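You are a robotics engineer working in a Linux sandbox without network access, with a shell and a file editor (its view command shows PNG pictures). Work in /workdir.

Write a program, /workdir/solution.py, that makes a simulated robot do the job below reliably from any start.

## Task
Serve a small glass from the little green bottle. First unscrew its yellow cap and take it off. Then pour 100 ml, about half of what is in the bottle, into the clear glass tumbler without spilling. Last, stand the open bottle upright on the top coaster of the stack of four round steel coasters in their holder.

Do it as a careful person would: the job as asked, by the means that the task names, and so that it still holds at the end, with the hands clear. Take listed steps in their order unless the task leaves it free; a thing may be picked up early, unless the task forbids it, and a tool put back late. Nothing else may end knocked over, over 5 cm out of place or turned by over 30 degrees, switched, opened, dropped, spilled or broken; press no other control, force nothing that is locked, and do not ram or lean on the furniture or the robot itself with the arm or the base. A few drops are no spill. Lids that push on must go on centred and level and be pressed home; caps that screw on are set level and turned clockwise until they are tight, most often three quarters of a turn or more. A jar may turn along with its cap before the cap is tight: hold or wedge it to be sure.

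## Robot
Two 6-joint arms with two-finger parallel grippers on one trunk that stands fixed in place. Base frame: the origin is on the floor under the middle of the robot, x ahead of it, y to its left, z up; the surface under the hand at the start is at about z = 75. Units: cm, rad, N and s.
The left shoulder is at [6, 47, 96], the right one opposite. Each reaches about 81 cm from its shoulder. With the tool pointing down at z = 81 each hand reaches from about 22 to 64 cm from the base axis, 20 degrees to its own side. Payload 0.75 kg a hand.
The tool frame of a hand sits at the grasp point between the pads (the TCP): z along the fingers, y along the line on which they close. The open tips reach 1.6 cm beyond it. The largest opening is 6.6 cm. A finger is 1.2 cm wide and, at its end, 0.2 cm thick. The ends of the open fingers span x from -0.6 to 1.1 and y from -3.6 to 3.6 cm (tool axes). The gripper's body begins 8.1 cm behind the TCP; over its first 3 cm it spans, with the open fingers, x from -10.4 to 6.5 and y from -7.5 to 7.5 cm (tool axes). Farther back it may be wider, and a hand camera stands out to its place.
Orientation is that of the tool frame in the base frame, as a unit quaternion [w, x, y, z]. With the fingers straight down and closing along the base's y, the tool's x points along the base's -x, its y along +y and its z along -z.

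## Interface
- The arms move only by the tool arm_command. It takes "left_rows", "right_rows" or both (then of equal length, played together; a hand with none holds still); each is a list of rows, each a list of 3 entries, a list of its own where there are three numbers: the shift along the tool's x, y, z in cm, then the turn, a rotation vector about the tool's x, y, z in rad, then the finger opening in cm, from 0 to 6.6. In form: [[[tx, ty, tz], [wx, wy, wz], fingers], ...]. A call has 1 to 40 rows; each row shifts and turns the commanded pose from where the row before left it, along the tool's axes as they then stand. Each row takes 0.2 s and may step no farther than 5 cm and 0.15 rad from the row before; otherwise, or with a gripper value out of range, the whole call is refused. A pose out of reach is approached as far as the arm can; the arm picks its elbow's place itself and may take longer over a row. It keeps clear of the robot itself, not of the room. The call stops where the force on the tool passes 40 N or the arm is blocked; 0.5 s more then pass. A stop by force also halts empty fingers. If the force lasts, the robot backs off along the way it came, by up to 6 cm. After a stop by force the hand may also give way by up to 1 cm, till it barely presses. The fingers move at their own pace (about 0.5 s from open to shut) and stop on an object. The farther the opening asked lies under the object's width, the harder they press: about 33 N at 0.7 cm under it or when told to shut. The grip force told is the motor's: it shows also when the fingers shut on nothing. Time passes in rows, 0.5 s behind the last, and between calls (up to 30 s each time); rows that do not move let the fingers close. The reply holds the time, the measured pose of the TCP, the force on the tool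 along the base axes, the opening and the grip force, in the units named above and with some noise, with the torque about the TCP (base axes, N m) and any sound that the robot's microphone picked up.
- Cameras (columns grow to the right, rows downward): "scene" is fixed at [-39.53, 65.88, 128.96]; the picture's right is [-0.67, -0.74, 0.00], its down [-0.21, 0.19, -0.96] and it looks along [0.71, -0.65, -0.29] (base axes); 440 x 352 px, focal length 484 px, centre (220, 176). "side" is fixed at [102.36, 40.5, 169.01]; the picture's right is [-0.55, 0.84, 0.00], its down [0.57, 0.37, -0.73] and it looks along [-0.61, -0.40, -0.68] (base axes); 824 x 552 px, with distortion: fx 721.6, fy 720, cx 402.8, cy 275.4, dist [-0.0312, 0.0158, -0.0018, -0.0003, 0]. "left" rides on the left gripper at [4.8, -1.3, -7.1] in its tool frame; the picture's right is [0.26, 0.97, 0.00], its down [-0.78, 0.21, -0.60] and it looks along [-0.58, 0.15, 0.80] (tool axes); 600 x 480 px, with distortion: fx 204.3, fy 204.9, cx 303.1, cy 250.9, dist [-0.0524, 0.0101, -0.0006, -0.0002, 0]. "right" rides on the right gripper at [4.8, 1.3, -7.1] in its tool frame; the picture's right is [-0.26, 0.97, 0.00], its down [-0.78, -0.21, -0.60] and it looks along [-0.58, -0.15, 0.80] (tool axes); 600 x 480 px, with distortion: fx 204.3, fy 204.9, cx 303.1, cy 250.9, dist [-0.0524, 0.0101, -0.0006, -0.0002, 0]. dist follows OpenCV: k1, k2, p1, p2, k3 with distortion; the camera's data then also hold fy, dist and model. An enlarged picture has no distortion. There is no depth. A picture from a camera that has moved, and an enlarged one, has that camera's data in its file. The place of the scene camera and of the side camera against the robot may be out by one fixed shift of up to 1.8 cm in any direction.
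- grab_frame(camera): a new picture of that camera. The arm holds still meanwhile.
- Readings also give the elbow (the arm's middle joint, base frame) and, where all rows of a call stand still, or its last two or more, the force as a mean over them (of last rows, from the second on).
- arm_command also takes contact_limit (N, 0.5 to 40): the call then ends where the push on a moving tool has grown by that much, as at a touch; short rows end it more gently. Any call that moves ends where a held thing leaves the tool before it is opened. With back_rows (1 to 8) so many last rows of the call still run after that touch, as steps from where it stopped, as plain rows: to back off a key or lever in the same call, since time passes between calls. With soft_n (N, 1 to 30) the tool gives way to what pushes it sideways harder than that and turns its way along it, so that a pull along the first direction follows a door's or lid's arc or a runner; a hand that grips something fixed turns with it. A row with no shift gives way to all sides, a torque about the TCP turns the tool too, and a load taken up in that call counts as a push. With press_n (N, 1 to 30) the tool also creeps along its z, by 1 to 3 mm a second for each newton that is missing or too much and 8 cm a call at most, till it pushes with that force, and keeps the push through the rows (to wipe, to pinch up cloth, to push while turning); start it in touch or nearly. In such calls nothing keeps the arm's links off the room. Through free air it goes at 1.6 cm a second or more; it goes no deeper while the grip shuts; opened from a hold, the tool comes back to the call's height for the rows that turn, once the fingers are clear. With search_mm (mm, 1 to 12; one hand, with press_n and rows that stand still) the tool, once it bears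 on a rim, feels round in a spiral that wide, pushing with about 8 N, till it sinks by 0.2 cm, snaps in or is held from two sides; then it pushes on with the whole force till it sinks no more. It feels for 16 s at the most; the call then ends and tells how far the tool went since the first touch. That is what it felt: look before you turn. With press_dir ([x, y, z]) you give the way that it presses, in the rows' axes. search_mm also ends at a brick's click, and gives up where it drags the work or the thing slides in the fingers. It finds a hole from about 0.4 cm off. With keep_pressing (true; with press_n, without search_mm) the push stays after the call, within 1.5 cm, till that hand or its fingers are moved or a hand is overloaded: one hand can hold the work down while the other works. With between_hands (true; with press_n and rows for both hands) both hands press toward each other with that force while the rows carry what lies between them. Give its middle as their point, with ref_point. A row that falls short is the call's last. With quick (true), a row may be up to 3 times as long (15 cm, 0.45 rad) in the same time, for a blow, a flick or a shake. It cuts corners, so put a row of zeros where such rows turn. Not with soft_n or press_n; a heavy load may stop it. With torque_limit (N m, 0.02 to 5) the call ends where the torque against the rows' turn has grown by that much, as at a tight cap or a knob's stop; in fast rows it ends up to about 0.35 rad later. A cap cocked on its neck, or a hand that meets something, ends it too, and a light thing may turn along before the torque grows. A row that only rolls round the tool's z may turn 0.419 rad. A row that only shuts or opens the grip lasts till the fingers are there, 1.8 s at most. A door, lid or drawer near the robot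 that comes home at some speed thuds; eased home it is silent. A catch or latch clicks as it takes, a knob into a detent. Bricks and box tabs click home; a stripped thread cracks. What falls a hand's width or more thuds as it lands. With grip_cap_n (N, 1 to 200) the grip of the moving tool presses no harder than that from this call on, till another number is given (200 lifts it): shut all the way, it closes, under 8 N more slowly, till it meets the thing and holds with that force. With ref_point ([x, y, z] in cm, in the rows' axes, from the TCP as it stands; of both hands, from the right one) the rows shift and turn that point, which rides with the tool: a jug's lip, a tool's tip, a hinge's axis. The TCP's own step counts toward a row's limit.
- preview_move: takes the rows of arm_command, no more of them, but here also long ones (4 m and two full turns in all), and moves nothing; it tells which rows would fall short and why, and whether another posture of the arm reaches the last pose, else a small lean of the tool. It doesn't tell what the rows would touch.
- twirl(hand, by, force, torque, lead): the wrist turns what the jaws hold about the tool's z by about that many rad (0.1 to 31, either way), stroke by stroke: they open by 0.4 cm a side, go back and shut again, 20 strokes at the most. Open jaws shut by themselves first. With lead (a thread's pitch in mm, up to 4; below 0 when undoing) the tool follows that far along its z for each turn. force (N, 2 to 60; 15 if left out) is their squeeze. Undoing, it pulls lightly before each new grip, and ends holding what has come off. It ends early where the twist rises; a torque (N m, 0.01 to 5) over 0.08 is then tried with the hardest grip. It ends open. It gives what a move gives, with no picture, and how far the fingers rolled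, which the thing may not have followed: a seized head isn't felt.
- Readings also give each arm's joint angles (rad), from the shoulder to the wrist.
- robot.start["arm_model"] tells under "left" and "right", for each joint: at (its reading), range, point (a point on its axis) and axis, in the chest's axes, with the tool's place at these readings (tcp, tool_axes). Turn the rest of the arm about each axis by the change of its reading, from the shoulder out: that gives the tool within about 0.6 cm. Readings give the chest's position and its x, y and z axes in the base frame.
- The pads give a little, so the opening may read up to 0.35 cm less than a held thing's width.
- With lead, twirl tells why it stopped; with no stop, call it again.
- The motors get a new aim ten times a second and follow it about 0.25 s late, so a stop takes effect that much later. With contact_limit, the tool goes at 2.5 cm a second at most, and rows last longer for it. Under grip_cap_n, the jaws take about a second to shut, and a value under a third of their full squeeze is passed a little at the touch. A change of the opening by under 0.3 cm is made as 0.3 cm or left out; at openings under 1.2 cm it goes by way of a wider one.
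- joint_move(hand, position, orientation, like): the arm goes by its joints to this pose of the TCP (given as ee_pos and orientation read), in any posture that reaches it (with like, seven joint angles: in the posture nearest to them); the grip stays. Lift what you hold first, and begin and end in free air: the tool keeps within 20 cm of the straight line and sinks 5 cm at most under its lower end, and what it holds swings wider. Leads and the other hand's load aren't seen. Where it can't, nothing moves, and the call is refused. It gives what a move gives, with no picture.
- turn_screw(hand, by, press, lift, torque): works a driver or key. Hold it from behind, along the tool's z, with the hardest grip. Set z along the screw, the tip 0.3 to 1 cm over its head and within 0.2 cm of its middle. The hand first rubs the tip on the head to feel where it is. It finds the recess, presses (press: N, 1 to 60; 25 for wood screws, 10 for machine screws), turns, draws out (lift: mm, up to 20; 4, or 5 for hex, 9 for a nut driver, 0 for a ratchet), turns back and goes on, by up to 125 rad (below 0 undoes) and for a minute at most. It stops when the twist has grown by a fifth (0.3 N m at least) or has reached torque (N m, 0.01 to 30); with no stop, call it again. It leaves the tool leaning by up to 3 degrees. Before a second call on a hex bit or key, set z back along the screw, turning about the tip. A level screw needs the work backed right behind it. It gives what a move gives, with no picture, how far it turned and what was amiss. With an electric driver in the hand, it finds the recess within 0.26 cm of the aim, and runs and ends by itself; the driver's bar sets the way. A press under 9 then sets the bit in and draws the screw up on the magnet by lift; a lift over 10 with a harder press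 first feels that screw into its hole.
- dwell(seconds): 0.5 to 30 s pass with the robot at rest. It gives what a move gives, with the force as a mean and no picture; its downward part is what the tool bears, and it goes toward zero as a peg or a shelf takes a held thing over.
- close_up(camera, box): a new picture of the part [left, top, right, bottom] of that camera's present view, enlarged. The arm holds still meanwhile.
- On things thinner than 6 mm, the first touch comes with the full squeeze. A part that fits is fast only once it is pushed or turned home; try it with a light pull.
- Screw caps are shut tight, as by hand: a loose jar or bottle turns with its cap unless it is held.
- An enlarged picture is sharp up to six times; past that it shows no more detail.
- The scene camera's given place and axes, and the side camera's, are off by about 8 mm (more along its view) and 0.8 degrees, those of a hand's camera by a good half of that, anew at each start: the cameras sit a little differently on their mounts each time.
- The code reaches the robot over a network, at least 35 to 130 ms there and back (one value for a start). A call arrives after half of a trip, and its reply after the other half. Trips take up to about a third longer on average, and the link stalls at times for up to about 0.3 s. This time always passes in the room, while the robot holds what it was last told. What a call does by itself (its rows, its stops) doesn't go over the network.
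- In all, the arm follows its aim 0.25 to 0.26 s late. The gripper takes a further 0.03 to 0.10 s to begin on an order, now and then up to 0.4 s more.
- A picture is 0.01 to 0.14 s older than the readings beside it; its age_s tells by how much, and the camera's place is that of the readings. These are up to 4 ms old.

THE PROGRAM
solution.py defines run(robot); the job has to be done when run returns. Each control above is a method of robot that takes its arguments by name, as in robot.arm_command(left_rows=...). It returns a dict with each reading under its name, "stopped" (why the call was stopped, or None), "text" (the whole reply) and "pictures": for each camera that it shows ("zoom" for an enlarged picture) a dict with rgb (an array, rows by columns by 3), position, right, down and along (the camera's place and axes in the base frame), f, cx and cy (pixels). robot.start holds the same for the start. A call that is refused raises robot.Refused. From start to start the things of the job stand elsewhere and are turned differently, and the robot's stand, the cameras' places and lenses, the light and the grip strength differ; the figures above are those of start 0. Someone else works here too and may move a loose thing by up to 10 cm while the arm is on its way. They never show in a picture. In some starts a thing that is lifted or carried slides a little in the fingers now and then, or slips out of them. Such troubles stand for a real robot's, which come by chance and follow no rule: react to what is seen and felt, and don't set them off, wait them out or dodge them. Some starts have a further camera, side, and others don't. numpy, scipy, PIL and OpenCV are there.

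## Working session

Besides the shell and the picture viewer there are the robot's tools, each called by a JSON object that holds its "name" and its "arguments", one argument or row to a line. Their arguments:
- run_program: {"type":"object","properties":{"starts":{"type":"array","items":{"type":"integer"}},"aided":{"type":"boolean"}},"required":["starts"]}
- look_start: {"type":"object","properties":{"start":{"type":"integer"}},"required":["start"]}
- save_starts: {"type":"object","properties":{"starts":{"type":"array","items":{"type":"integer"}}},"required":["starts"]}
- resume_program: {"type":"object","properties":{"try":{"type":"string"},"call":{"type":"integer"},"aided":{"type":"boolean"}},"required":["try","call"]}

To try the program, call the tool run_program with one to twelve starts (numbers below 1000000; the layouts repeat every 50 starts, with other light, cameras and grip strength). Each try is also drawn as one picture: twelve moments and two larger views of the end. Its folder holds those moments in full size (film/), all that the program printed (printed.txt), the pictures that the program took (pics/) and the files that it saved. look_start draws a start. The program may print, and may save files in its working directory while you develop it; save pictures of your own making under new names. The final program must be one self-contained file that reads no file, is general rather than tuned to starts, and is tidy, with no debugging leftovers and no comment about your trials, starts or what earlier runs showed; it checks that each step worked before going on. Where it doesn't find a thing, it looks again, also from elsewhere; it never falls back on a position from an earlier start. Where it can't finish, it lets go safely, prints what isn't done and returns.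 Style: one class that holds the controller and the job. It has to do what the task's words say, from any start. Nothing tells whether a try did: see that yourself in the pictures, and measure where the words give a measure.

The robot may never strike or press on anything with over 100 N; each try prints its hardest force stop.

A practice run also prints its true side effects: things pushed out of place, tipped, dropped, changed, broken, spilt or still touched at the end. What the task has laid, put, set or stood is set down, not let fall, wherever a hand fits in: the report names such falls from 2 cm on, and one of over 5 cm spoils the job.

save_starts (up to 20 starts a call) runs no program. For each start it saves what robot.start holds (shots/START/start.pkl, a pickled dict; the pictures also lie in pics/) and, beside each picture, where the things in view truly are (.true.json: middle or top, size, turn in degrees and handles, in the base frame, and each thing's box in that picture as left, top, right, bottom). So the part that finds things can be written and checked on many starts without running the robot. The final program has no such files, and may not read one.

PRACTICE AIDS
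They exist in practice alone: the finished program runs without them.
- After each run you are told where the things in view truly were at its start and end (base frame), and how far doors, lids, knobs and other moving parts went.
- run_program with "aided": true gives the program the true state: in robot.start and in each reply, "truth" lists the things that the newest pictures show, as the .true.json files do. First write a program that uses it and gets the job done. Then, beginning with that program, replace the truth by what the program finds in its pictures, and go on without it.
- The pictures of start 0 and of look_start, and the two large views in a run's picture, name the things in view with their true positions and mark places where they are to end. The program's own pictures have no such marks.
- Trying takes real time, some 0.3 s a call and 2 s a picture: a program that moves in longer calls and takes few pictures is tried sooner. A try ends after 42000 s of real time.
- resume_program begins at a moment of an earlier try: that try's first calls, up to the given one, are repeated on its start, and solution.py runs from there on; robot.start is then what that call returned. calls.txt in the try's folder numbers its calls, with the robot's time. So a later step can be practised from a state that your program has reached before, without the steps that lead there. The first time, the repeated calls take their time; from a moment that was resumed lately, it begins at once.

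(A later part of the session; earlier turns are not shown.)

```bash
cd /workdir && ls && wc -l src/*.py && cat src/00_head.py src/20_core.py
```

```text
__pycache__
base.py
dev.py
exp.py
exp1.py
exp2.py
exp3.py
exp4.py
exp5.py
exp_damp.py
exp_spill.py
exp_wet.py
mk.sh
mont.py
pics
pics.py
runs
shots
solution.py
src
src_ctx4
src_ctx5
src_ctx6
start0
t_d.py
t_f.py
t_f2.py
t_g.py
t_g2.py
t_g3.py
t_h.py
t_k.py
t_l.py
t_m.py
t_m2.py
t_mm.py
t_n.py
t_p.py
t_plan.py
t_q.py
t_r.py
t_s.py
t_x.py
tab.py
v
vt.py
  141 src/00_head.py
  216 src/10_vision.py
   40 src/15_arm.py
  166 src/20_core.py
  484 src/30_job.py
    4 src/80_run.py
   80 src/90_dev.py
 1131 total
"""Uncaps the green bottle, pours 100 ml into the tumbler and stands the bottle on the coasters.

One hand, the holder, grips the bottle from the side. The other, the helper, unscrews the cap and
then serves as the eye. The hands' true angles are several degrees from their readings, so every
fine move rests on shapes fitted to the hand cameras' pictures. Units: cm, rad, s, ml.
"""
from itertools import groupby, product
from types import SimpleNamespace as Record

import cv2
import numpy as np
from scipy.spatial.transform import Rotation

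deg = np.radians
UP = np.array([0.0, 0.0, 1.0])
TABLE_Z = 75.0
WORK_AREA = ((20.0, 74.0), (-27.0, 33.0))
WORK_MIDDLE = np.append(np.mean(WORK_AREA, axis=1), TABLE_Z + 5)
SERVING_ML, SHORTFALL_ML = 100.0, 5.0
ATTEMPTS = 8

SIDE = {"left": 1, "right": -1}
OTHER = {"left": "right", "right": "left"}
JOINTS = [0, 1, 3, 4, 5, 6]
FRICTION = deg([0.12, 0.85, 0.4, 0.3, 0.3, 0.3])  # how far a moving joint trails its aim, 50 cm out
OPEN = 6.6
CARRYING = Record(height=5.5, pitch=deg(25))  # the grip at the bottle's middle, well below its taper
STEADYING = Record(height=7.6, pitch=deg(12))  # the grip that leaves the helper room at the cap
LOOSE_HEIGHT = 7.0  # a carrying grip that has slid up to here is renewed
LIFTS = Record(table=1.8, cap=4.1, coasters=5.8, tumbler=12.0)  # of the bottle's foot, to pass over these
DRY_TILT, MOST_TILT = deg(45), deg(108)  # as the holder's roll
CAP_HEIGHT, CAP_ROLL = 15.3, 2.85  # of the helper on the cap
TOP_DOWN_REACH, POUR_REACH = 52.0, 70.0
LIFT_REACH = 65.5  # farther out, the shoulder can lower the bottle but not raise it
STAND_X, STAND_Z = 15.5, 83.3  # the front edge of the robot's own stand
CLUTTER_Y, CLUTTER_Z = 32.0, 88.0  # the left of the desk is kept clear of, up to this height
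ELBOW_ROOM = {"bottle": 12, "tumbler": 12, "coasters": 10, "cap": 7}

# For the left hand; the right one's are mirrored.
LOOKOUTS = [(28, 19, 108), (45, 26, 109), (36, 15, 112), (48, 29, 102)]
# The helper's view of a thing: its elevation, and its azimuths counted from the holder's arm.
WATCH_FROM = {"tumbler": (25, [47, 57, 67, 37]), "coasters": (33, [78, 93, 63, 48])}
LEAST_QUALITY = 0.38

# In the tool frame: the outlines of the open fingers and of their cut-outs as the right camera sees
# them, and points on the outside of a hand.
FINGER_EDGES = [[(-1.4, 3.57, -3.1), (-0.12, 3.26, 1.6), (0.91, 3.26, 1.6), (1.72, 4.24, -1.6)],
                [(-0.79, 3.66, -4.0), (0.41, 3.35, -0.4), (1.2, 3.64, -4.0)],
                [(-1.26, -3.41, -3.1), (-0.1, -3.32, 1.6), (0.9, -3.32, 1.6), (1.66, -4.38, -1.6)],
                [(-0.68, -3.54, -4.0), (0.39, -3.36, -0.4), (1.24, -3.48, -4.0)]]
HAND = np.array([(x, side * y, z) for side in (-1, 1) for x, y, z in [
    (0.4, 3.6, 1.6), (1.6, 4.5, -1), (2.3, 5.6, -4), (3, 5.6, -7), (3.5, 7.5, -8.1), (3.5, 7.5, -11),
    (3.5, 4, -10), (-3.5, 7.5, -8.1), (6.5, 2.5, -7), (6.5, 2.5, -10), (6.5, 0, -8.5),
    (-10.4, 2.2, -8.1), (-7, 2.2, -8.1), (3, 3, -15), (3, 3, -20)]])

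# Shapes of revolution. profile: (height, radius, colour of the stretch above), circles: further
# edges as (height, radius, thickness).
BODY = [(0.0, 2.25, "green"), (0.25, 2.55, "green"), (0.7, 2.72, "green"), (1.45, 2.83, None),
        (8.45, 2.83, "green"), (9.1, 2.74, "green"), (10.0, 2.52, "green"), (11.0, 2.16, "green"),
        (11.8, 1.83, "clear"), (12.4, 1.7, "clear"), (12.9, 1.72, "clear"), (13.05, 2.02, "yellow")]
LABEL = [(1.45, 2.83, 0), (8.45, 2.83, 0)]
CAPPED = Record(profile=BODY + [(14.88, 2.02, "yellow"), (15.13, 1.8, "yellow")],
                circles=LABEL, opaque=True)
UNCAPPED = Record(profile=BODY + [(13.45, 2.02, "clear"), (13.5, 1.75, None), (14.8, 1.72, None)],
                  circles=LABEL, opaque=True)
TUMBLER = Record(profile=[(0.0, 3.55, "clear"), (0.6, 3.58, None), (9.1, 3.96, "clear")],
                 circles=[(9.07, 3.84, 0.11), (1.2, 3.3, 0)], opaque=False)
COASTERS = Record(profile=[(0.0, 4.55, None), (0.3, 4.55, "clear"), (0.31, 4.04, None), (3.1, 4.04, "clear")],
                  circles=[(3.1, 4.04, 0), (3.1, 3.44, 0)], opaque=True)
CAP = Record(profile=[(0.0, 2.05, "yellow"), (1.5, 2.05, "yellow")])
GLASS_FLOOR, GLASS_RIM = 1.2, 9.1
GLASS_RADII = (3.25, 3.65)  # inside, at the floor and at the rim
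COLOUR_STEP = {"green": (0.0, 1.0, 0.5), "yellow": (0.2, 0.3, 0.9), None: (0.0, 0.0, 0.0)}


def unit(v):
    v = np.asarray(v, float)
    return v / np.maximum(np.linalg.norm(v, axis=-1, keepdims=True), 1e-9)


def at_height(point, z):
    return np.array([point[0], point[1], z], float)


def mirrored(hand, point):
    return np.multiply(point, [1.0, SIDE[hand], 1.0])


def heading(v):
    return np.arctan2(v[1], v[0])


def along(yaw):
    return np.array([np.cos(yaw), np.sin(yaw), 0.0])


def angle(a, b):
    return np.arccos(np.clip(unit(a) @ unit(b), -1, 1))


def rot(vector):
    return Rotation.from_rotvec(np.asarray(vector, float)).as_matrix()


def rotvec(matrix):
    return Rotation.from_matrix(matrix).as_rotvec()


def turn_onto(a, b):
    """The least rotation that takes direction a to direction b."""
    return rot(unit(np.cross(a, b)) * angle(a, b))


def ring(axis, radius):
    """Points of a circle round an axis through the origin."""
    return radius * np.array([along(turn) for turn in np.linspace(0, 2 * np.pi, 13)]) @ turn_onto(UP, axis).T


def distance(a, b):
    """Distance over the table, heights aside."""
    return np.linalg.norm(np.subtract(a, b)[..., :2], axis=-1)


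def tool_frame(yaw, pitch, roll=0.0):
    """Tool axes with the fingers pointing along yaw and pitched down; unrolled, the camera is underneath."""
    z = along(yaw) * np.cos(pitch) - UP * np.sin(pitch)
    y = along(yaw + np.pi / 2)
    return np.column_stack([np.cross(y, z), y, z]) @ rot(UP * roll)


def gripping(foot, grip, yaw, back=0.0):
    """The pose of a hand that is so far short of a grip on the bottle with its foot here."""
    axes = tool_frame(yaw, grip.pitch)
    return foot + grip.height * UP - back * axes[:, 2], axes


def facing(look, turn=0.0):
    """Tool axes that put a direction in the free part of the camera's view, under the fingers."""
    return tool_frame(heading(look) + turn, deg(4) - np.arcsin(unit(look)[2]))


class Job:
    """The controller of both arms and their cameras, and the steps of the job."""

    def __init__(self, robot):
        self.robot = robot
        self.reading = robot.start
        self.arms = {hand: arm_geometry(robot.start, hand) for hand in SIDE}
        for hand, arm in self.arms.items():
            arm.aim, arm.slack, arm.opening, arm.side_on = self.joints(hand), np.zeros(6), OPEN, False
            arm.lens, arm.mount, arm.mount_merit = None, np.zeros(3), 0.0
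        self.shapes = {"bottle": CAPPED, "coasters": COASTERS, "tumbler": TUMBLER, "cap": CAP}
        self.places = {}
        self.holder, self.helper = "left", "right"
        # While the bottle is held: its axis in the holder's tool frame, as read and as the holder sees it.
        self.held_axis, self.seen_axis = None, None
        self.grip_height, self.lifted = CARRYING.height, False
        self.floor = TABLE_Z  # the table's height in the holder's readings
        self.served, self.placed = 0.0, False

    # ---- Readings and moves

    def call(self, name, **arguments):
        reply = getattr(self.robot, name)(**arguments)
        if "left_ee_pos" in reply:
            self.reading = reply
        return reply

    def pose(self, hand):
        w, x, y, z = self.reading[hand + "_orientation"]
        return np.array(self.reading[hand + "_ee_pos"], float), Rotation.from_quat([x, y, z, w]).as_matrix()

    def position(self, hand):
        return self.pose(hand)[0]

    def joints(self, hand):
        arm = self.arms[hand]
        return np.array(self.reading[hand + "_joint angles"])[JOINTS] * arm.signs + arm.zero

    def width(self, hand):
        return self.reading[hand + "_gripper_width"]

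    def bearing(self, hand, position):
        """The yaw that keeps a hand at this position in the plane of its arm."""
        return heading(position - self.arms[hand].shoulder)

    def span(self, hand, position):
        return distance(position, self.arms[hand].shoulder)

    def radial(self, hand, position, pitch, roll=0.0):
        return position, tool_frame(self.bearing(hand, position), pitch, roll)

    def reachable(self, hand, position, axes, twist=0.0):
        return in_range(self.arms[hand], inverse(self.arms[hand], position, axes, twist))

    def send(self, hand, aims):
        """Commands a run of joint aims as rows; tells whether they all ran."""
        arm, rows, ends = self.arms[hand], [], []
        position, axes = forward(arm, arm.aim)
        for before, aim in zip([arm.aim] + aims, aims):
            goal, goal_axes = forward(arm, aim)
            parts = int(max(np.linalg.norm(goal - position) / 4.5, np.linalg.norm(rotvec(axes.T @ goal_axes)) / 0.14)) + 1
            for q in np.linspace(before, aim, parts + 1)[1:]:
                goal, goal_axes = forward(arm, q)
                rows.append([(axes.T @ (goal - position)).tolist(), rotvec(axes.T @ goal_axes).tolist(), arm.opening])
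                ends.append(q)
                position, axes = goal, goal_axes
        for first in range(0, len(rows), 40):
            reply = self.call("arm_command", **{hand + "_rows": rows[first:first + 40]})
            arm.aim = ends[:first + 40][-1]
            if reply["stopped"] or "short" in reply["text"]:
                arm.aim, arm.slack = self.joints(hand), np.zeros(6)
                return False
        return True

    def follow(self, hand, way):
        """Leads the readings through joint angles: each aim runs ahead by the joint's friction and sag."""
        arm, aims = self.arms[hand], []
        here = self.joints(hand)
        sag = arm.aim - here - arm.slack
        for q in way:
            friction = FRICTION * [1, self.span(hand, forward(arm, q)[0]) / 50, 1, 1, 1, 1]
            arm.slack = np.clip(arm.slack + 4 * (q - here), -friction, friction)
            aims.append(q + arm.slack + sag)
            here = q
        return self.send(hand, aims)

    def go(self, hand, *poses, pace=2.5):
        """Moves smoothly through the poses at about pace cm a row."""
        arm = self.arms[hand]
        way = [self.joints(hand)]
        for pose in poses:
            way.append(inverse(arm, *pose, np.clip(way[-1][3], -1, 1) if arm.side_on else arm.inward))
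        way = np.array(way)
        if not all(in_range(arm, q, -0.01) for q in way[1:]):
            raise RuntimeError(f"the {hand} hand cannot reach {np.round(poses[-1][0])}")
        places = np.array([forward(arm, q)[0] for q in way])
        effort = np.maximum(np.linalg.norm(np.diff(places, axis=0), axis=1), 25 * np.abs(np.diff(way, axis=0)).max(1))
        effort = np.r_[0, np.cumsum(effort + 1e-6)]
        share = np.linspace(0, 1, int(1.25 * effort[-1] / pace) + 2)[1:]
        share -= 0.5 * np.sin(2 * np.pi * share) / (2 * np.pi)
        way = np.column_stack([np.interp(share * effort[-1], effort, column) for column in way.T])
        for _ in range(4):
            arrived = self.follow(hand, way)
            self.check_hold()
            if arrived:
                return
            way = way[np.argmin(np.linalg.norm(way - self.joints(hand), axis=1)):]
        raise RuntimeError(f"the {hand} arm is blocked")

    def settle(self, hand, position, axes, within=0.25, pace=1.5):
        for _ in range(4):
            self.go(hand, (position, axes), pace=pace)
            now, now_axes = self.pose(hand)
            if max(np.linalg.norm(now - position), 12 * np.linalg.norm(rotvec(now_axes.T @ axes))) < within:
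                return

    def shift(self, hand, by, pace=1.5):
        position, axes = self.pose(hand)
        self.go(hand, (position + by / 2, axes), (position + by, axes), pace=pace)

    def fingers(self, hand, opening, rows=3):
        self.arms[hand].opening = opening
        self.send(hand, [self.arms[hand].aim] * rows)

    def lower(self, hand, depth, give):
        """Lowers the hand until it has stood still for give cm of its aim's way down."""
        start, axes = self.pose(hand)
        lost = 0.0
        while lost < give:
            height = self.position(hand)[2]
            if height < start[2] - depth:
                raise RuntimeError("there is nothing underneath to set it on")
            self.follow(hand, [inverse(self.arms[hand], at_height(start, height - 0.6), axes)])
            sunk = height - self.position(hand)[2]
            lost = lost + 0.6 - sunk if sunk < 0.3 else 0.0

    def check_hold(self):
        if self.held_axis is not None and self.width(self.holder) < 4.5:
            self.held_axis = None
            raise RuntimeError("the bottle has slipped out of the fingers")

    # ---- Seeing

    def picture(self, hand, box=None):
        reply = self.call("close_up", camera=hand, box=box) if box else self.call("grab_frame", camera=hand)
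        pic = {key: np.asarray(value) for key, value in reply["pictures"]["zoom" if box else hand].items()}
        arm, (position, axes) = self.arms[hand], self.pose(hand)
        if not box:
            arm.lens = dict(pic, position=axes.T @ (pic["position"] - position),
                            **{key: axes.T @ pic[key] for key in ("right", "down", "along")})
            if self.width(hand) > OPEN - 0.15:
                shift, merit = fit_mount(pic, position, axes)
                if merit > arm.mount_merit:
                    arm.mount, arm.mount_merit = shift, merit
        return dict(pic, position=pic["position"] + axes @ arm.mount)

    def close_up(self, hand, centre, radius):
        """An enlarged picture of a ball in the room, or as much of it as is in view."""
        lens, (position, axes) = self.arms[hand].lens, self.pose(hand)
        centre = axes.T @ (centre - position) - self.arms[hand].mount
        size = np.array(lens["rgb"].shape[1::-1])
        pixels = np.clip(project(lens, centre + ring(centre - lens["position"], radius)), 0, size)
        half = size * np.clip((np.ptp(pixels, axis=0) / size).max(), 1 / 6, 1) / 2
        middle = np.clip((pixels.min(0) + pixels.max(0)) / 2, half, size - half)
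        return self.picture(hand, [int(v) for v in np.r_[middle - half, middle + half]])
```

```bash
cd /workdir && sed -n 1,420p src/30_job.py
```

```text
    def standing(self, hand, name, pics, near=None):
        """The fits of a thing that stand upright on the table, each with its place once it is levelled."""
        position = self.position(hand)
        fits = find_shape(pics, self.shapes[name], near)
        for fit in fits:
            fit.place = position + turn_onto(fit.axis, UP) @ (fit.foot - position)
        return [fit for fit in fits if abs(fit.place[2] - TABLE_Z) < 2.5 and angle(fit.axis, UP) < deg(10)]

    def sight(self, hand, name):
        """Looks closely at where a thing stood; gives its fit, or None."""
        place, half = self.places[name], self.shapes[name].profile[-1][0] / 2
        fits = self.standing(hand, name, [self.close_up(hand, place + half * UP, half + 7)], place)
        if fits:
            self.places[name] = at_height(fits[0].place, TABLE_Z)
        return fits[0] if fits else None

    def expect(self, hand, name):
        fit = self.sight(hand, name)
        if fit is None:
            raise RuntimeError(f"the {hand} hand does not see the {name} where expected")
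        return fit

    def look_out(self, hand, lookout=LOOKOUTS[0]):
        position, self.arms[hand].side_on = mirrored(hand, lookout), False
        self.go(hand, (position, facing(WORK_MIDDLE - position)), pace=3.5)

    def survey(self):
        """Looks from one lookout after another until two of them agree on each thing's place."""
        seen = {name: [] for name in ["tumbler", "coasters"] + ["bottle"] * (self.held_axis is None)}
        for lookout, hand in product(LOOKOUTS, [hand for hand in SIDE if self.arms[hand].opening > 5]):
            self.look_out(hand, lookout)
            self.picture(hand)
            pics = [self.close_up(hand, WORK_MIDDLE + (x, y, 0), 17) for x, y in product((-10, 10), (-11, 11))]
            for name in list(seen):
                fits = self.standing(hand, name, pics)
                pairs = [pair for pair in product(fits, seen[name]) if distance(pair[0].place, pair[1].place) < 4.5]
                seen[name] += fits
                if pairs:
                    one, other = max(pairs, key=lambda pair: pair[0].quality + pair[1].quality)
                    self.places[name] = at_height((one.place + other.place) / 2, TABLE_Z)
                    del seen[name]
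            if not seen:
                return
        if set(seen) - set(self.places):
            raise RuntimeError("cannot find the " + " or the ".join(seen))

    def watch(self, name):
        """Brings the helper's camera to a place from which it sees a thing well; gives the thing's fit."""
        hand, (elevation, azimuths) = self.helper, WATCH_FROM[name]
        self.arms[hand].opening = OPEN
        for azimuth in azimuths:
            yaw = self.bearing(self.holder, self.places[name]) + SIDE[hand] * deg(azimuth)
            back = along(yaw) * np.cos(deg(elevation)) + UP * np.sin(deg(elevation))
            axes = facing(-back, -SIDE[hand] * deg(13))
            position = self.places[name] + 7 * UP + 31 * back - axes @ self.arms[hand].lens["position"]
            if all(self.reachable(hand, position + rise * UP, axes, self.arms[hand].inward) for rise in (0, 6)):
                self.go(hand, (position + 6 * UP, axes), (position, axes), pace=3.5)
                fit = self.sight(hand, name)
                if fit:
                    return fit
        raise RuntimeError(f"the {hand} hand does not see the {name} where expected")

    def compare(self, name, thing):
        """Fits the held bottle beside a thing and corrects the thing's place by it; gives the bottle's true axis."""
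        position, axes = self.pose(self.holder)
        level, axis = turn_onto(thing.axis, UP), axes @ self.held_axis
        middle = thing.foot + level.T @ (position - self.places[name])
        pic = self.close_up(self.helper, middle, 12)
        fits = []
        for lean in [np.zeros(3)] + [deg(7) * along(yaw) for yaw in deg([0, 90, 180, 270])]:
            guess = rot(lean) @ level.T @ axis
            fits += find_shape([pic], self.shapes["bottle"], middle - CARRYING.height * guess, guess)
            if any(fit.quality > 1.3 * LEAST_QUALITY for fit in fits):
                break
        if not fits:
            raise RuntimeError(f"the {self.helper} hand does not see the bottle")
        fit = max(fits, key=lambda fit: fit.quality)
        self.places[name] = position - level @ (fit.foot + CARRYING.height * fit.axis - thing.foot)
        return level @ fit.axis

    def study_grip(self):
        """Follows the bottle with the holder's own camera, should it have slid or tipped between the fingers."""
        (position, axes), pic = self.pose(self.holder), self.picture(self.holder)
        axis, before = axes @ self.seen_axis, self.grip_height
        fits = [fit_shape(pic, self.shapes["bottle"], position - height * axis, axis, 0.4, deg(4))
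                for height in before + 0.5 * np.arange(-3, 10)]
        fit = max(fits, key=lambda fit: fit.quality - 0.02 * abs((position - fit.foot) @ fit.axis - before))
        if fit.quality > LEAST_QUALITY:
            self.held_axis = turn_onto(self.seen_axis, axes.T @ fit.axis) @ self.held_axis
            self.seen_axis, self.grip_height = axes.T @ fit.axis, (position - fit.foot) @ fit.axis
        if before <= LOOSE_HEIGHT < self.grip_height:
            raise RuntimeError("the bottle has slid in the fingers")

    def refit(self, name, fit):
        """Fits a thing anew where the helper has just seen it."""
        pic = self.close_up(self.helper, fit.foot + 4 * fit.axis, 9)
        fit = fit_shape(pic, self.shapes[name], fit.foot, fit.axis, 0.3, deg(1.5))
        if fit.quality < 0.7 * LEAST_QUALITY:
            raise RuntimeError(f"the {self.helper} hand has lost sight of the {name}")
        return fit

    # ---- Planning

    def clearance(self, poses, names=("tumbler", "coasters", "cap"), points=HAND):
        """The least gap from points that ride on a hand to the named things and the stand, up to 3 cm."""
        points = np.vstack([position + points @ axes.T for position, axes in poses])
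        x, y, z = points.T
        gaps = [3.0, *np.maximum(x - STAND_X, z - STAND_Z), *np.maximum(CLUTTER_Y - y, z - CLUTTER_Z)]
        for name in set(names) & set(self.places):
            heights, radii = np.array([row[:2] for row in self.shapes[name].profile]).T
            over = z - self.floor - heights[-1] - 0.5
            gaps += list(np.maximum(distance(points, self.places[name]) - radii.max(), over))
        return min(gaps)

    def side_grip(self, hand, place, run_up):
        """The merit and yaw of a hand's best way to hold the bottle at a place."""
        options = [(-np.inf, 0.0)]
        for turn in deg(np.arange(-40, 41, 5)):
            yaw = self.bearing(hand, place) + turn
            poses = [gripping(place, CARRYING, yaw, back) for back in np.linspace(0, run_up, 4)]
            poses += [gripping(place, STEADYING, yaw, back) for back in (0, 4) if self.shapes["bottle"] is CAPPED]
            if all(self.reachable(hand, *pose) for pose in poses):
                strain = max(0, self.span(hand, place - 19 * along(yaw)) + 19 - LIFT_REACH)
                options.append((self.clearance(poses) - 2 * abs(turn) - 0.5 * strain, yaw))
        return max(options)

    def hands_for(self, name, reach):
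        """The hands that have a thing within this reach, or else the nearer one."""
        spans = {hand: self.span(hand, self.places[name]) for hand in SIDE}
        return [hand for hand in SIDE if spans[hand] <= max(reach, min(spans.values()))]

    def free_spots(self, helper_reach, avoid=("tumbler", "coasters", "cap")):
        """Free places that both hands reach; first those nearest to the things that stand on the table."""
        centre = (self.places["tumbler"] + self.places["coasters"]) / 2
        spots = [at_height(centre + (x, y, 0), TABLE_Z) for x, y in product(np.arange(-27, 27, 1.5), repeat=2)]
        spots = [spot for spot in spots
                 if self.span(self.helper, spot) < helper_reach and self.span(self.holder, spot) < LIFT_REACH - 2
                 and all(distance(spot, self.places[name]) > ELBOW_ROOM[name] for name in set(avoid) & set(self.places))]
        if not spots:
            raise RuntimeError("there is no free place on the table")
        return sorted(spots, key=lambda spot: distance(spot, centre))

    def holding(self, position, yaw, tilt=0.0, lean=0.0):
        """The holder's pose that has the bottle upright, or tipped to the hand's outer side, or leaning back."""
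        roll = -heading(-self.held_axis) - SIDE[self.holder] * tilt
        return position, tool_frame(yaw, np.arcsin(-self.held_axis[2]) - lean, roll)

    def sparing(self, position, yaw, tilt=0.0, least_lean=0.0):
        """As holding; far out, it leans back so far that the shoulder need not raise the bottle."""
        hand = self.holder
        for lean in np.arange(least_lean, deg(30), deg(1)):
            pose = self.holding(position, yaw, tilt, lean)
            if self.span(hand, position) < LIFT_REACH or inverse(self.arms[hand], *pose)[1] > self.joints(hand)[1] - 0.005:
                break
        return pose

    def pouring(self, tilt, height=3.7):
        """The holder's pose beside the tumbler's rim, from which the bottle tips squarely across the arm."""
        hand, rim = self.holder, self.places["tumbler"] + GLASS_RIM * UP
        bearing, share = self.bearing(hand, rim), min(1.0, tilt / DRY_TILT)
        position = rim + height * UP - (13.0 - 3.4 * share) * along(bearing + SIDE[hand] * np.pi / 2)
        return self.sparing(position, bearing - SIDE[hand] * deg(23), tilt, share * deg(13))

    def route(self, goal, yaw):
        """Level stretches of poses to a goal, along the curve on which the bottle can stay lowest."""
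        hand, (position, axes) = self.holder, self.pose(self.holder)
        load = np.vstack([HAND] + [ring(self.held_axis, 2.8) - depth * self.held_axis for depth in (self.grip_height, 0)])
        levels = self.floor + self.grip_height + np.array(list(vars(LIFTS).values()))
        share = np.linspace(0, 1, 15)
        yaws = np.interp(share, (0, 1), (heading(axes[:, 2]), yaw))
        sideways = np.outer(np.sin(np.pi * share), unit(np.cross(goal - position, UP)))

        def best_level(point, yaw):
            heights = levels if self.span(hand, point) < LIFT_REACH else np.maximum(levels, goal[2])
            gaps = [min(2.0, self.clearance([self.holding(at_height(point, z), yaw)], points=load)) for z in heights]
            return max(zip(heights, gaps), key=lambda level: level[1] - 0.2 * level[0])

        options = []
        for bow in (0, -4, 4, -8, 8):
            points = np.linspace(position, goal, len(share)) + bow * sideways
            heights, gaps = np.transpose([best_level(*step) for step in zip(points, yaws)])
            heights = np.maximum(heights[1:], heights[:-1])
            strain = max(LIFT_REACH, self.span(hand, points).max())
            options.append((heights.mean() - 2 * gaps.min() + 0.02 * abs(bow) + 2 * strain, points, heights))
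        _, points, heights = min(options, key=lambda option: option[0])
        stretches = []
        for z, steps in groupby(range(len(heights)), key=heights.item):
            steps = list(steps)
            stretches.append([self.holding(at_height(points[k], z), yaws[k]) for k in steps + [steps[-1] + 1]])
        return stretches + [[self.holding(goal, yaw)]]

    # ---- Handling the bottle

    def take_bottle(self, hand):
        """Finds the standing bottle with a hand's own camera and grips it from the side."""
        self.holder, self.helper = hand, OTHER[hand]
        self.arms[hand].opening = OPEN
        place = self.places["bottle"]
        self.go(hand, self.radial(hand, place + 21 * UP - 12 * along(self.bearing(hand, place)), deg(45)), pace=3.5)
        self.expect(hand, "bottle")
        self.sight(hand, "tumbler")
        merit, yaw = self.side_grip(hand, self.places["bottle"], 9)
        if merit < -2:
            raise RuntimeError("there is no room to grip the bottle")
        start, axes = gripping(self.places["bottle"], CARRYING, yaw, 9)
        above = start + 11 * UP
        self.arms[hand].side_on = True
        self.go(hand, self.radial(hand, above, deg(10)), (above, tool_frame(yaw, deg(10))), (start, axes))
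        self.close_in(CARRYING, yaw, (5.5, 3.0, -0.3))

    def close_in(self, grip, yaw, stages):
        """Shuts the holder on the bottle, looking again before each stage of the way in."""
        hand = self.holder
        for back in stages:
            fit = self.expect(hand, "bottle")
            position, axes = gripping(fit.place, grip, yaw, back)
            if abs((position - self.position(hand)) @ axes[:, 1]) > back / 2 + 1.4:
                raise RuntimeError("the bottle is not in front of the fingers")
            self.settle(hand, position, turn_onto(UP, fit.axis) @ axes)
        self.fingers(hand, 4.0, 4)
        if not 4.6 < self.width(hand) < 5.9:
            raise RuntimeError("the fingers have missed the bottle")
        position, axes = self.pose(hand)
        self.held_axis, self.seen_axis = axes.T @ UP, axes.T @ fit.axis
        self.floor, self.grip_height, self.lifted = fit.place[2], position[2] - fit.place[2], False
        self.places["bottle"] = at_height(position, TABLE_Z)

    def regrip(self, grip):
        """Opens the holder round the standing bottle and takes it anew."""
        hand, (position, axes) = self.holder, self.pose(self.holder)
        yaw, self.held_axis = heading(axes[:, 2]), None
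        self.fingers(hand, OPEN)
        self.go(hand, gripping(position - self.grip_height * UP, grip, yaw, 4), pace=1.5)
        self.close_in(grip, yaw, (2.5, -0.3))

    def pick_up(self, preferred):
        """Takes the bottle, if no hand has it, with a preferred hand if that can lift it and has room."""
        if self.held_axis is None:
            merits = {hand: self.side_grip(hand, self.places["bottle"], 9)[0] + 2 * (hand in preferred) + SIDE[hand] / 2
                      for hand in self.hands_for("bottle", LIFT_REACH)}
            self.take_bottle(max(merits, key=merits.get))

    def hold_with(self, hands):
        """Gets the bottle into one of these hands, passing it over by way of the table if need be."""
        self.pick_up(hands)
        if self.holder not in hands:
            self.look_out(self.helper)
            self.stand_at(max(self.free_spots(LIFT_REACH - 2)[:50], key=lambda spot: min(
                self.side_grip(hand, spot, 9)[0] for hand in SIDE) - 0.15 * (abs(spot[1]) + distance(spot, WORK_MIDDLE))))
            self.let_go(self.holder)
            self.take_bottle(self.helper)

    def carry(self, place, lift, yaw):
        """Takes the upright bottle to a height over a place, looking at the grip after each stretch."""
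        if not self.lifted and self.grip_height > CARRYING.height + 1:
            self.regrip(CARRYING)
        hand, (position, axes) = self.holder, self.pose(self.holder)
        excess = self.span(hand, position) - LIFT_REACH
        if self.lifted and excess > 0:
            inward = along(self.bearing(hand, position))
            self.go(hand, *(self.sparing(position - back * inward, heading(axes[:, 2]))
                            for back in np.linspace(0, excess, 4)[1:]), pace=1.5)
        self.lifted = True
        for stretch in self.route(at_height(place, self.floor + self.grip_height + lift), yaw):
            if abs(stretch[0][0][2] - self.position(hand)[2]) > 0.8:
                self.settle(hand, *stretch[0], within=0.7, pace=2)
                self.study_grip()
            if len(stretch) > 1:
                self.go(hand, *stretch[1:], pace=1.7)
                self.study_grip()

    def stand_at(self, spot):
        """Stands the bottle on the table and keeps hold of it."""
        self.carry(spot, LIFTS.table, self.side_grip(self.holder, spot, 4)[1])
        self.lower(self.holder, 4.5, 1.2)
        self.places["bottle"], self.lifted = at_height(self.position(self.holder), TABLE_Z), False

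    def let_go(self, hand):
        """Opens a hand, draws it up clear of what it held and takes it back to its lookout."""
        if hand == self.holder:
            self.held_axis = None
        self.fingers(hand, OPEN)
        position, axes = self.pose(hand)
        if position[2] < TABLE_Z + 24:
            self.shift(hand, 11 * unit(UP - 0.7 * axes[:, 2]))
        self.look_out(hand)

    # ---- The cap

    def grip_cap(self):
        """Lines the helper up with the bottle's axis from above and shuts it on the cap."""
        hand = self.helper
        self.arms[hand].opening = 5.6
        position, axes = self.radial(hand, self.places["bottle"] + (CAP_HEIGHT + 7) * UP, deg(86), CAP_ROLL)
        self.go(hand, (position, axes), pace=4)
        for height in (3.2, 0.0):
            fit = self.expect(hand, "bottle")
            axes = turn_onto(axes[:, 2], -fit.axis) @ axes
            self.settle(hand, fit.foot + (CAP_HEIGHT + height) * fit.axis, axes)
        if not self.reachable(hand, fit.foot + CAP_HEIGHT * fit.axis, axes):
            raise RuntimeError("the cap is out of reach")
        self.fingers(hand, 2.8, 4)
        if not self.has_cap():
            raise RuntimeError("the fingers have missed the cap")

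    def has_cap(self):
        return 3.6 < self.width(self.helper) < 4.4

    def unscrew(self):
        """Turns the cap as far as the wrist goes; tells whether it then lifts off without the bottle."""
        hand = self.helper
        position, axes = self.pose(hand)
        self.go(hand, (position - 0.3 * axes[:, 2], axes @ rot(-2 * CAP_ROLL * UP)), pace=4)
        gap = self.position(hand)[2] - self.position(self.holder)[2]
        self.shift(hand, 3 * UP)
        if self.has_cap() and self.position(hand)[2] - self.position(self.holder)[2] > gap + 1.5:
            return True
        self.shift(hand, -2 * UP)
        self.fingers(hand, 5.2)
        self.shift(hand, 6 * UP)
        return False

    def uncap(self):
        self.pick_up(self.hands_for("tumbler", POUR_REACH))
        if self.lifted or self.span(self.helper, self.places["bottle"]) > TOP_DOWN_REACH + 1:
            self.stand_at(max(self.free_spots(TOP_DOWN_REACH)[:8], key=lambda spot: self.side_grip(self.holder, spot, 4)[0]))
        self.regrip(STEADYING)
        for _ in range(4):
            self.grip_cap()
            if self.unscrew():
                self.shapes["bottle"] = UNCAPPED
                position, axes = self.pose(self.helper)
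                inward = along(self.bearing(self.helper, position))
                return self.go(self.helper, (position + 2 * UP - inward, axes), (position + 4 * UP - 8 * inward, axes))
        raise RuntimeError("the cap does not come off")

    def take_aside(self, spot):
        """Carries the bottle to a free place from which it leaves the helper room at a spot."""
        def merit(place, lift, yaw):
            position, axes = gripping(place + lift * UP, CARRYING, yaw)
            room = min(distance(position + HAND @ axes.T, spot).min() - 9, self.clearance([(position, axes)]), 2.3)
            return room - 0.1 * (distance(place, spot) + lift)

        goals = [(place, lift, self.bearing(self.holder, place))
                 for place in self.free_spots(np.inf) for lift in (LIFTS.table, LIFTS.coasters)]
        self.carry(*max(goals, key=lambda goal: merit(*goal)))
        self.places["bottle"] = at_height(self.position(self.holder), TABLE_Z)

    def put_cap_down(self):
        """Lays the cap on the table; a held bottle is first taken out of the way."""
        hand, holding = self.helper, self.held_axis is not None
        spot = self.free_spots(TOP_DOWN_REACH)[0] if holding else self.free_spots(TOP_DOWN_REACH + 4, self.places)[0]
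        if holding:
            self.take_aside(spot)
        rolls = [self.radial(hand, spot + 2 * UP, np.pi / 2, roll) for roll in np.linspace(-2.4, 2.4, 13)]
        axes = max(rolls, key=lambda pose: self.clearance([pose], self.places))[1]
        self.go(hand, (spot + 22 * UP, axes), (spot + 12 * UP, axes), (spot + 3.5 * UP, axes), pace=3)
        self.lower(hand, 4, 0.6)
        self.places["cap"] = spot
        self.fingers(hand, 5.6)
        self.go(hand, (spot + 8 * UP, axes), (spot + 22 * UP, axes))

    # ---- Pouring and setting down

    def gauge(self, glass):
        """Reads the tumbler's content; the mean of a few pictures evens out the waves."""
        pics = [self.close_up(self.helper, glass.foot + 4 * glass.axis, 7) for _ in range(3 if self.served > 5 else 1)]
        self.served = np.mean([juice_volume(pic, glass) for pic in pics])
        return self.served

    def roll_to(self, tilt):
        """Tips the bottle by the holder's last joint alone, which shakes the juice least."""
        aim = self.joints(self.holder)
        aim[-1] = inverse(self.arms[self.holder], *self.pouring(tilt))[-1]
        self.follow(self.holder, np.linspace(self.joints(self.holder), aim, 3)[1:])
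        self.check_hold()

    def stream(self, glass, tilt):
        """Tips on in steps that shrink as the level nears the mark; gives the last tilt."""
        while self.gauge(glass) < SERVING_ML - 2:
            tilt += deg(np.clip((SERVING_ML - self.served) / 24, 0.3, 2.4))
            if tilt > MOST_TILT:
                raise RuntimeError("the level in the tumbler does not rise")
            self.roll_to(tilt)
            self.study_grip()
        return tilt

    def pour(self):
        """Tips the bottle over the tumbler by the level that the helper sees."""
        self.hold_with(self.hands_for("tumbler", POUR_REACH))
        hand, glass = self.holder, self.watch("tumbler")
        start, axes = self.pouring(0)
        self.carry(start, LIFTS.coasters, heading(axes[:, 2]))
        try:
            for tilt, height in ((deg(15), 4.5), (deg(33), 4.5), (DRY_TILT, 3.7)):
                self.settle(hand, *self.pouring(tilt, height), within=0.5)
                self.study_grip()
                glass = self.refit("tumbler", glass)
                self.compare("tumbler", glass)
            self.settle(hand, *self.pouring(tilt), within=0.4)
            while self.served < SERVING_ML - SHORTFALL_ML:
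                self.roll_to(tilt)
                tilt = self.stream(glass, tilt)
                self.roll_to(tilt - deg(10))
                self.call("dwell", seconds=1.5)
                self.gauge(glass)
        finally:
            if self.held_axis is not None:
                self.go(hand, self.pouring(deg(25)), self.pouring(0), pace=2)

    def stand_on_coasters(self):
        """Sets the bottle on the top coaster, lets go and draws the hand away."""
        self.hold_with(self.hands_for("coasters", 0))
        hand, stack_height = self.holder, COASTERS.profile[-1][0]
        top = (stack_height + CARRYING.height) * UP
        yaw = self.bearing(hand, self.places["coasters"]) + SIDE[hand] * deg(15)
        self.carry(self.places["coasters"], LIFTS.coasters, yaw)
        stack = self.watch("coasters")
        for height in (2.0, 1.4, 0.8):
            axis = self.pose(hand)[1].T @ self.compare("coasters", stack)
```

```bash
cd /workdir && sed -n 420,490p src/30_job.py && cat src/80_run.py src/90_dev.py exp_damp.py exp_wet.py mk.sh
```

```text
            axis = self.pose(hand)[1].T @ self.compare("coasters", stack)
            self.held_axis = unit(self.held_axis + 2 * axis)
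            self.settle(hand, *self.holding(self.places["coasters"] + top + height * UP, yaw))
        self.lower(hand, 3, 1.2)
        axis = self.compare("coasters", stack)
        if np.linalg.norm(self.position(hand) - top - self.places["coasters"]) > 1 or angle(axis, UP) > deg(6):
            raise RuntimeError("the bottle does not stand square on the coaster")
        self.let_go(hand)
        foot = stack.foot + stack_height * stack.axis
        fits = find_shape([self.close_up(self.helper, foot + 7 * stack.axis, 12)], self.shapes["bottle"], foot, stack.axis)
        self.placed = any(np.linalg.norm(fit.foot - foot) < 2 for fit in fits)

    # ---- The whole job

    def work(self):
        """Takes those steps that are still to do."""
        self.survey()
        if self.shapes["bottle"] is CAPPED:
            self.uncap()
        if self.has_cap():
            if self.held_axis is None:
                self.take_bottle(self.holder)
            self.put_cap_down()
        if self.served < SERVING_ML - SHORTFALL_ML:
            self.pour()
        self.stand_on_coasters()

    def recover(self):
        """After a mishap: stands a held bottle on the table and clears the empty hands away."""
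        if self.shapes["bottle"] is CAPPED or not self.has_cap():
            self.let_go(self.helper)
        if self.held_axis is None:
            self.let_go(self.holder)
        elif self.lifted:
            self.stand_at(max(self.free_spots(np.inf)[:60], key=lambda spot: (
                self.side_grip(self.holder, spot, 4)[0] - 0.15 * distance(spot, self.position(self.holder)))))

    def run(self):
        for hand in SIDE:
            self.picture(hand)
        steps = [self.work]
        for attempt in range(ATTEMPTS + 1):
            try:
                for step in steps:
                    step()
                break
            except (RuntimeError, self.robot.Refused) as mishap:
                print("Mishap:", mishap)
            steps = [self.recover, self.work] if attempt < ATTEMPTS - 1 else [self.give_up]
        self.report()

    def give_up(self):
        try:
            if self.shapes["bottle"] is UNCAPPED and self.has_cap():
                self.put_cap_down()
        finally:
            self.recover()
            self.let_go(self.holder)

    def report(self):
        print(f"About {self.served:.0f} ml are in the tumbler.")
        for step, done in (("unscrewing the cap", self.shapes["bottle"] is UNCAPPED),
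                           ("pouring 100 ml", self.served >= SERVING_ML - SHORTFALL_ML),
                           ("standing the bottle on the coasters", self.placed)):
            print("Done:" if done else "Not done:", step)


def run(robot):
    Job(robot).run()

import pickle, time, traceback
np.set_printoptions(suppress=True, linewidth=250, precision=2)
class Dev(Job):
    """dev only"""
    def __init__(self, robot):
        self.log = []; self.truth = {}; self.wall = time.time(); self.tag = ''; self.out = open('notes.txt', 'w')
        self.note(robot.start)
        super().__init__(robot)
    def note(self, r):
        for t in r.get('truth', []):
            if t['name'] != 'steel coaster': self.truth[t['name']] = t
    def true(self, name):
        t = self.truth.get({'bottle': 'smoothie bottle', 'coasters': 'coaster holder'}.get(name, name))
        return np.r_[t['centre'][:2], t['foot_top_z'][0]] if t else np.full(3, np.nan)
    def call(self, name, **k):
        r = super().call(name, **k); self.note(r)
        if r.get('stopped') or 'short' in r['text']: self.say('STOP', name, r['stopped'], [l for l in r['text'].split('\n') if not l.startswith(('left_','right_','chest','truth'))][:4], r.get('left_force'), r.get('right_force'))
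        if 'sound' in r: self.say('SOUND', r['sound'])
        return r
    def picture(self, hand, box=None):
        pic = super().picture(hand, box)
        self.log.append(dict(pic=dict(pic, rgb=cv2.imencode('.png', pic['rgb'])[1]), hand=hand, box=box, tag=self.tag, t=self.reading['t'], truth=dict(self.truth),
                             pose={h: self.pose(h) for h in self.arms}, q={h: self.joints(h) for h in self.arms}, places=dict(self.places), held=self.held_axis))
        return pic
    def say(self, *a):
        print(f"[{self.reading['t']:.1f} w{time.time()-self.wall:.0f} p{len(self.log)}]", *a, file=self.out, flush=True)
    def bottle(self):
        t = self.truth.get('smoothie bottle'); return f"B{t['centre']} tilt {t['tilt']}" if t else ''
    def save(self): pickle.dump(self.log, open('log.pkl', 'wb'))
    def survey(self):
        self.tag = 'survey'; super().survey()
        self.say('survey', *[f"{n} {(self.places[n]-self.true(n))[:2]}" for n in self.places if n != 'cap'])
    def standing(self, hand, name, pics, near=None):
        fits = super().standing(hand, name, pics, near); self.log[-1].setdefault('fits', []).extend((name, f) for f in fits[:1])
        self.say(' see', hand[0], name, *[f"q{f.quality:.2f} e{f.place-self.true(name)} a{np.degrees(angle(f.axis,UP)):.1f}" for f in fits[:1]], *[f'{f.quality:.2f}' for f in fits[1:]])
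        return fits
    def sight(self, hand, name):
        self.tag = name; return super().sight(hand, name)
    def compare(self, name, thing):
        self.tag = 'cmp'; before = self.places[name], self.pose(self.holder)[1] @ self.held_axis; a = super().compare(name, thing)
        self.log[-1]['fits'] = [(name, thing), ('bottle', LAST[0])]
        p, R = self.pose(self.holder); t = self.truth.get('smoothie bottle')
        self.say(' cmp', name, f'q{LAST[0].quality:.2f}', 'dplace', self.places[name] - before[0], f'daxis {np.degrees(angle(before[1], a)):.1f} tilt {np.degrees(angle(a, UP)):.1f}', 'mid', p - 0.2 * a - self.places[name],
                 'true', (t['centre'] - self.true(name), t['tilt']) if t else '')
        return a
    def study_grip(self):
        self.tag = 'grip'; a = self.seen_axis
        try: super().study_grip()
        finally: self.say(f' grip h{self.grip_height:.2f}', self.seen_axis, 'NOFIT' if a is self.seen_axis else '', self.width(self.holder))
    def gauge(self, glass):
        self.tag = 'gauge'; n = len(self.log); super().gauge(glass)
        for e in self.log[n:]: e['fits'] = [('tumbler', glass)]
        self.say(f' gauge {self.served:.1f} tilt {np.degrees(angle(self.pose(self.holder)[1] @ self.held_axis, UP)):.1f}', self.position(self.holder), self.bottle())
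        return self.served
    def recover(self, *a, **k):
        self.say('RECOVER', MISHAP[0]); super().recover(*a, **k)
    def work(self):
        try: super().work()
        except Exception as e: MISHAP[0] = str(e); self.say(traceback.format_exc(limit=-3)); raise
    def refit(self, name, fit):
        self.tag = 'refit'; f = super().refit(name, fit); self.log[-1]['fits'] = [(name, f)]; self.say(' refit', name, f'q{f.quality:.2f}', f.foot - fit.foot, f'{np.degrees(angle(f.axis, fit.axis)):.1f}'); return f
    def fingers(self, hand, opening, rows=3):
        before = self.position(hand); super().fingers(hand, opening, rows)
        self.say(' fingers', hand, opening, self.width(hand), 'at', self.position(hand), 'moved', self.position(hand) - before, self.bottle(), 'lid', self.truth.get('lid', {}).get('centre'))
    def lower(self, hand, depth, give):
        before = self.position(hand); super().lower(hand, depth, give); self.say(' lower', hand, before, self.position(hand), self.reading[hand + '_force'])
    def follow(self, hand, way):
        r = super().follow(hand, way); F = np.linalg.norm(self.reading[hand + '_force'])
        if F > 30: self.say(' force', hand, round(F), self.position(hand), self.joints(hand))
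        return r
for _n in 'take_bottle regrip stand_at uncap grip_cap unscrew put_cap_down pour stand_on_coasters let_go watch carry'.split():
    def _wrap(n):
        def f(self, *a, **k):
            r = getattr(Job, n)(self, *a, **k); self.say(n.upper(), r if isinstance(r, bool) else '', self.holder[0].upper(), self.position(self.holder), self.joints(self.holder)[1:], 'helper', self.position(self.helper), self.bottle()); return r
        return f
    setattr(Dev, _n, _wrap(_n))
MISHAP = ['']; LAST = [None]; _find = find_shape
def find_shape(*a, **k):
    r = _find(*a, **k); LAST[0] = r[0] if r else LAST[0]; return r
class Damp(Dev):
    def stream(self, glass, tilt):
        self.streamed = True; return tilt + deg(20)
    def gauge(self, glass):
        super().gauge(glass); self.served = 100.0 * hasattr(self, 'streamed')
def run(robot):
    c = Damp(robot)
    try: c.run()
    except Exception: c.say(traceback.format_exc()); print('CRASH')
    finally: c.save()
def run(robot):
    c = Dev(robot)
    try: c.run()
    except Exception: c.say(traceback.format_exc()); print('CRASH')
    finally: c.save()
#!/bin/bash
# mk.sh            -> final program;  mk.sh exp.py -> dev program
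if [ -z "$1" ]; then cat src/[0-8]*.py > solution.py; else cat src/[0-79]*.py $1 > solution.py; fi
python3 -m py_compile solution.py && wc -l solution.py
```

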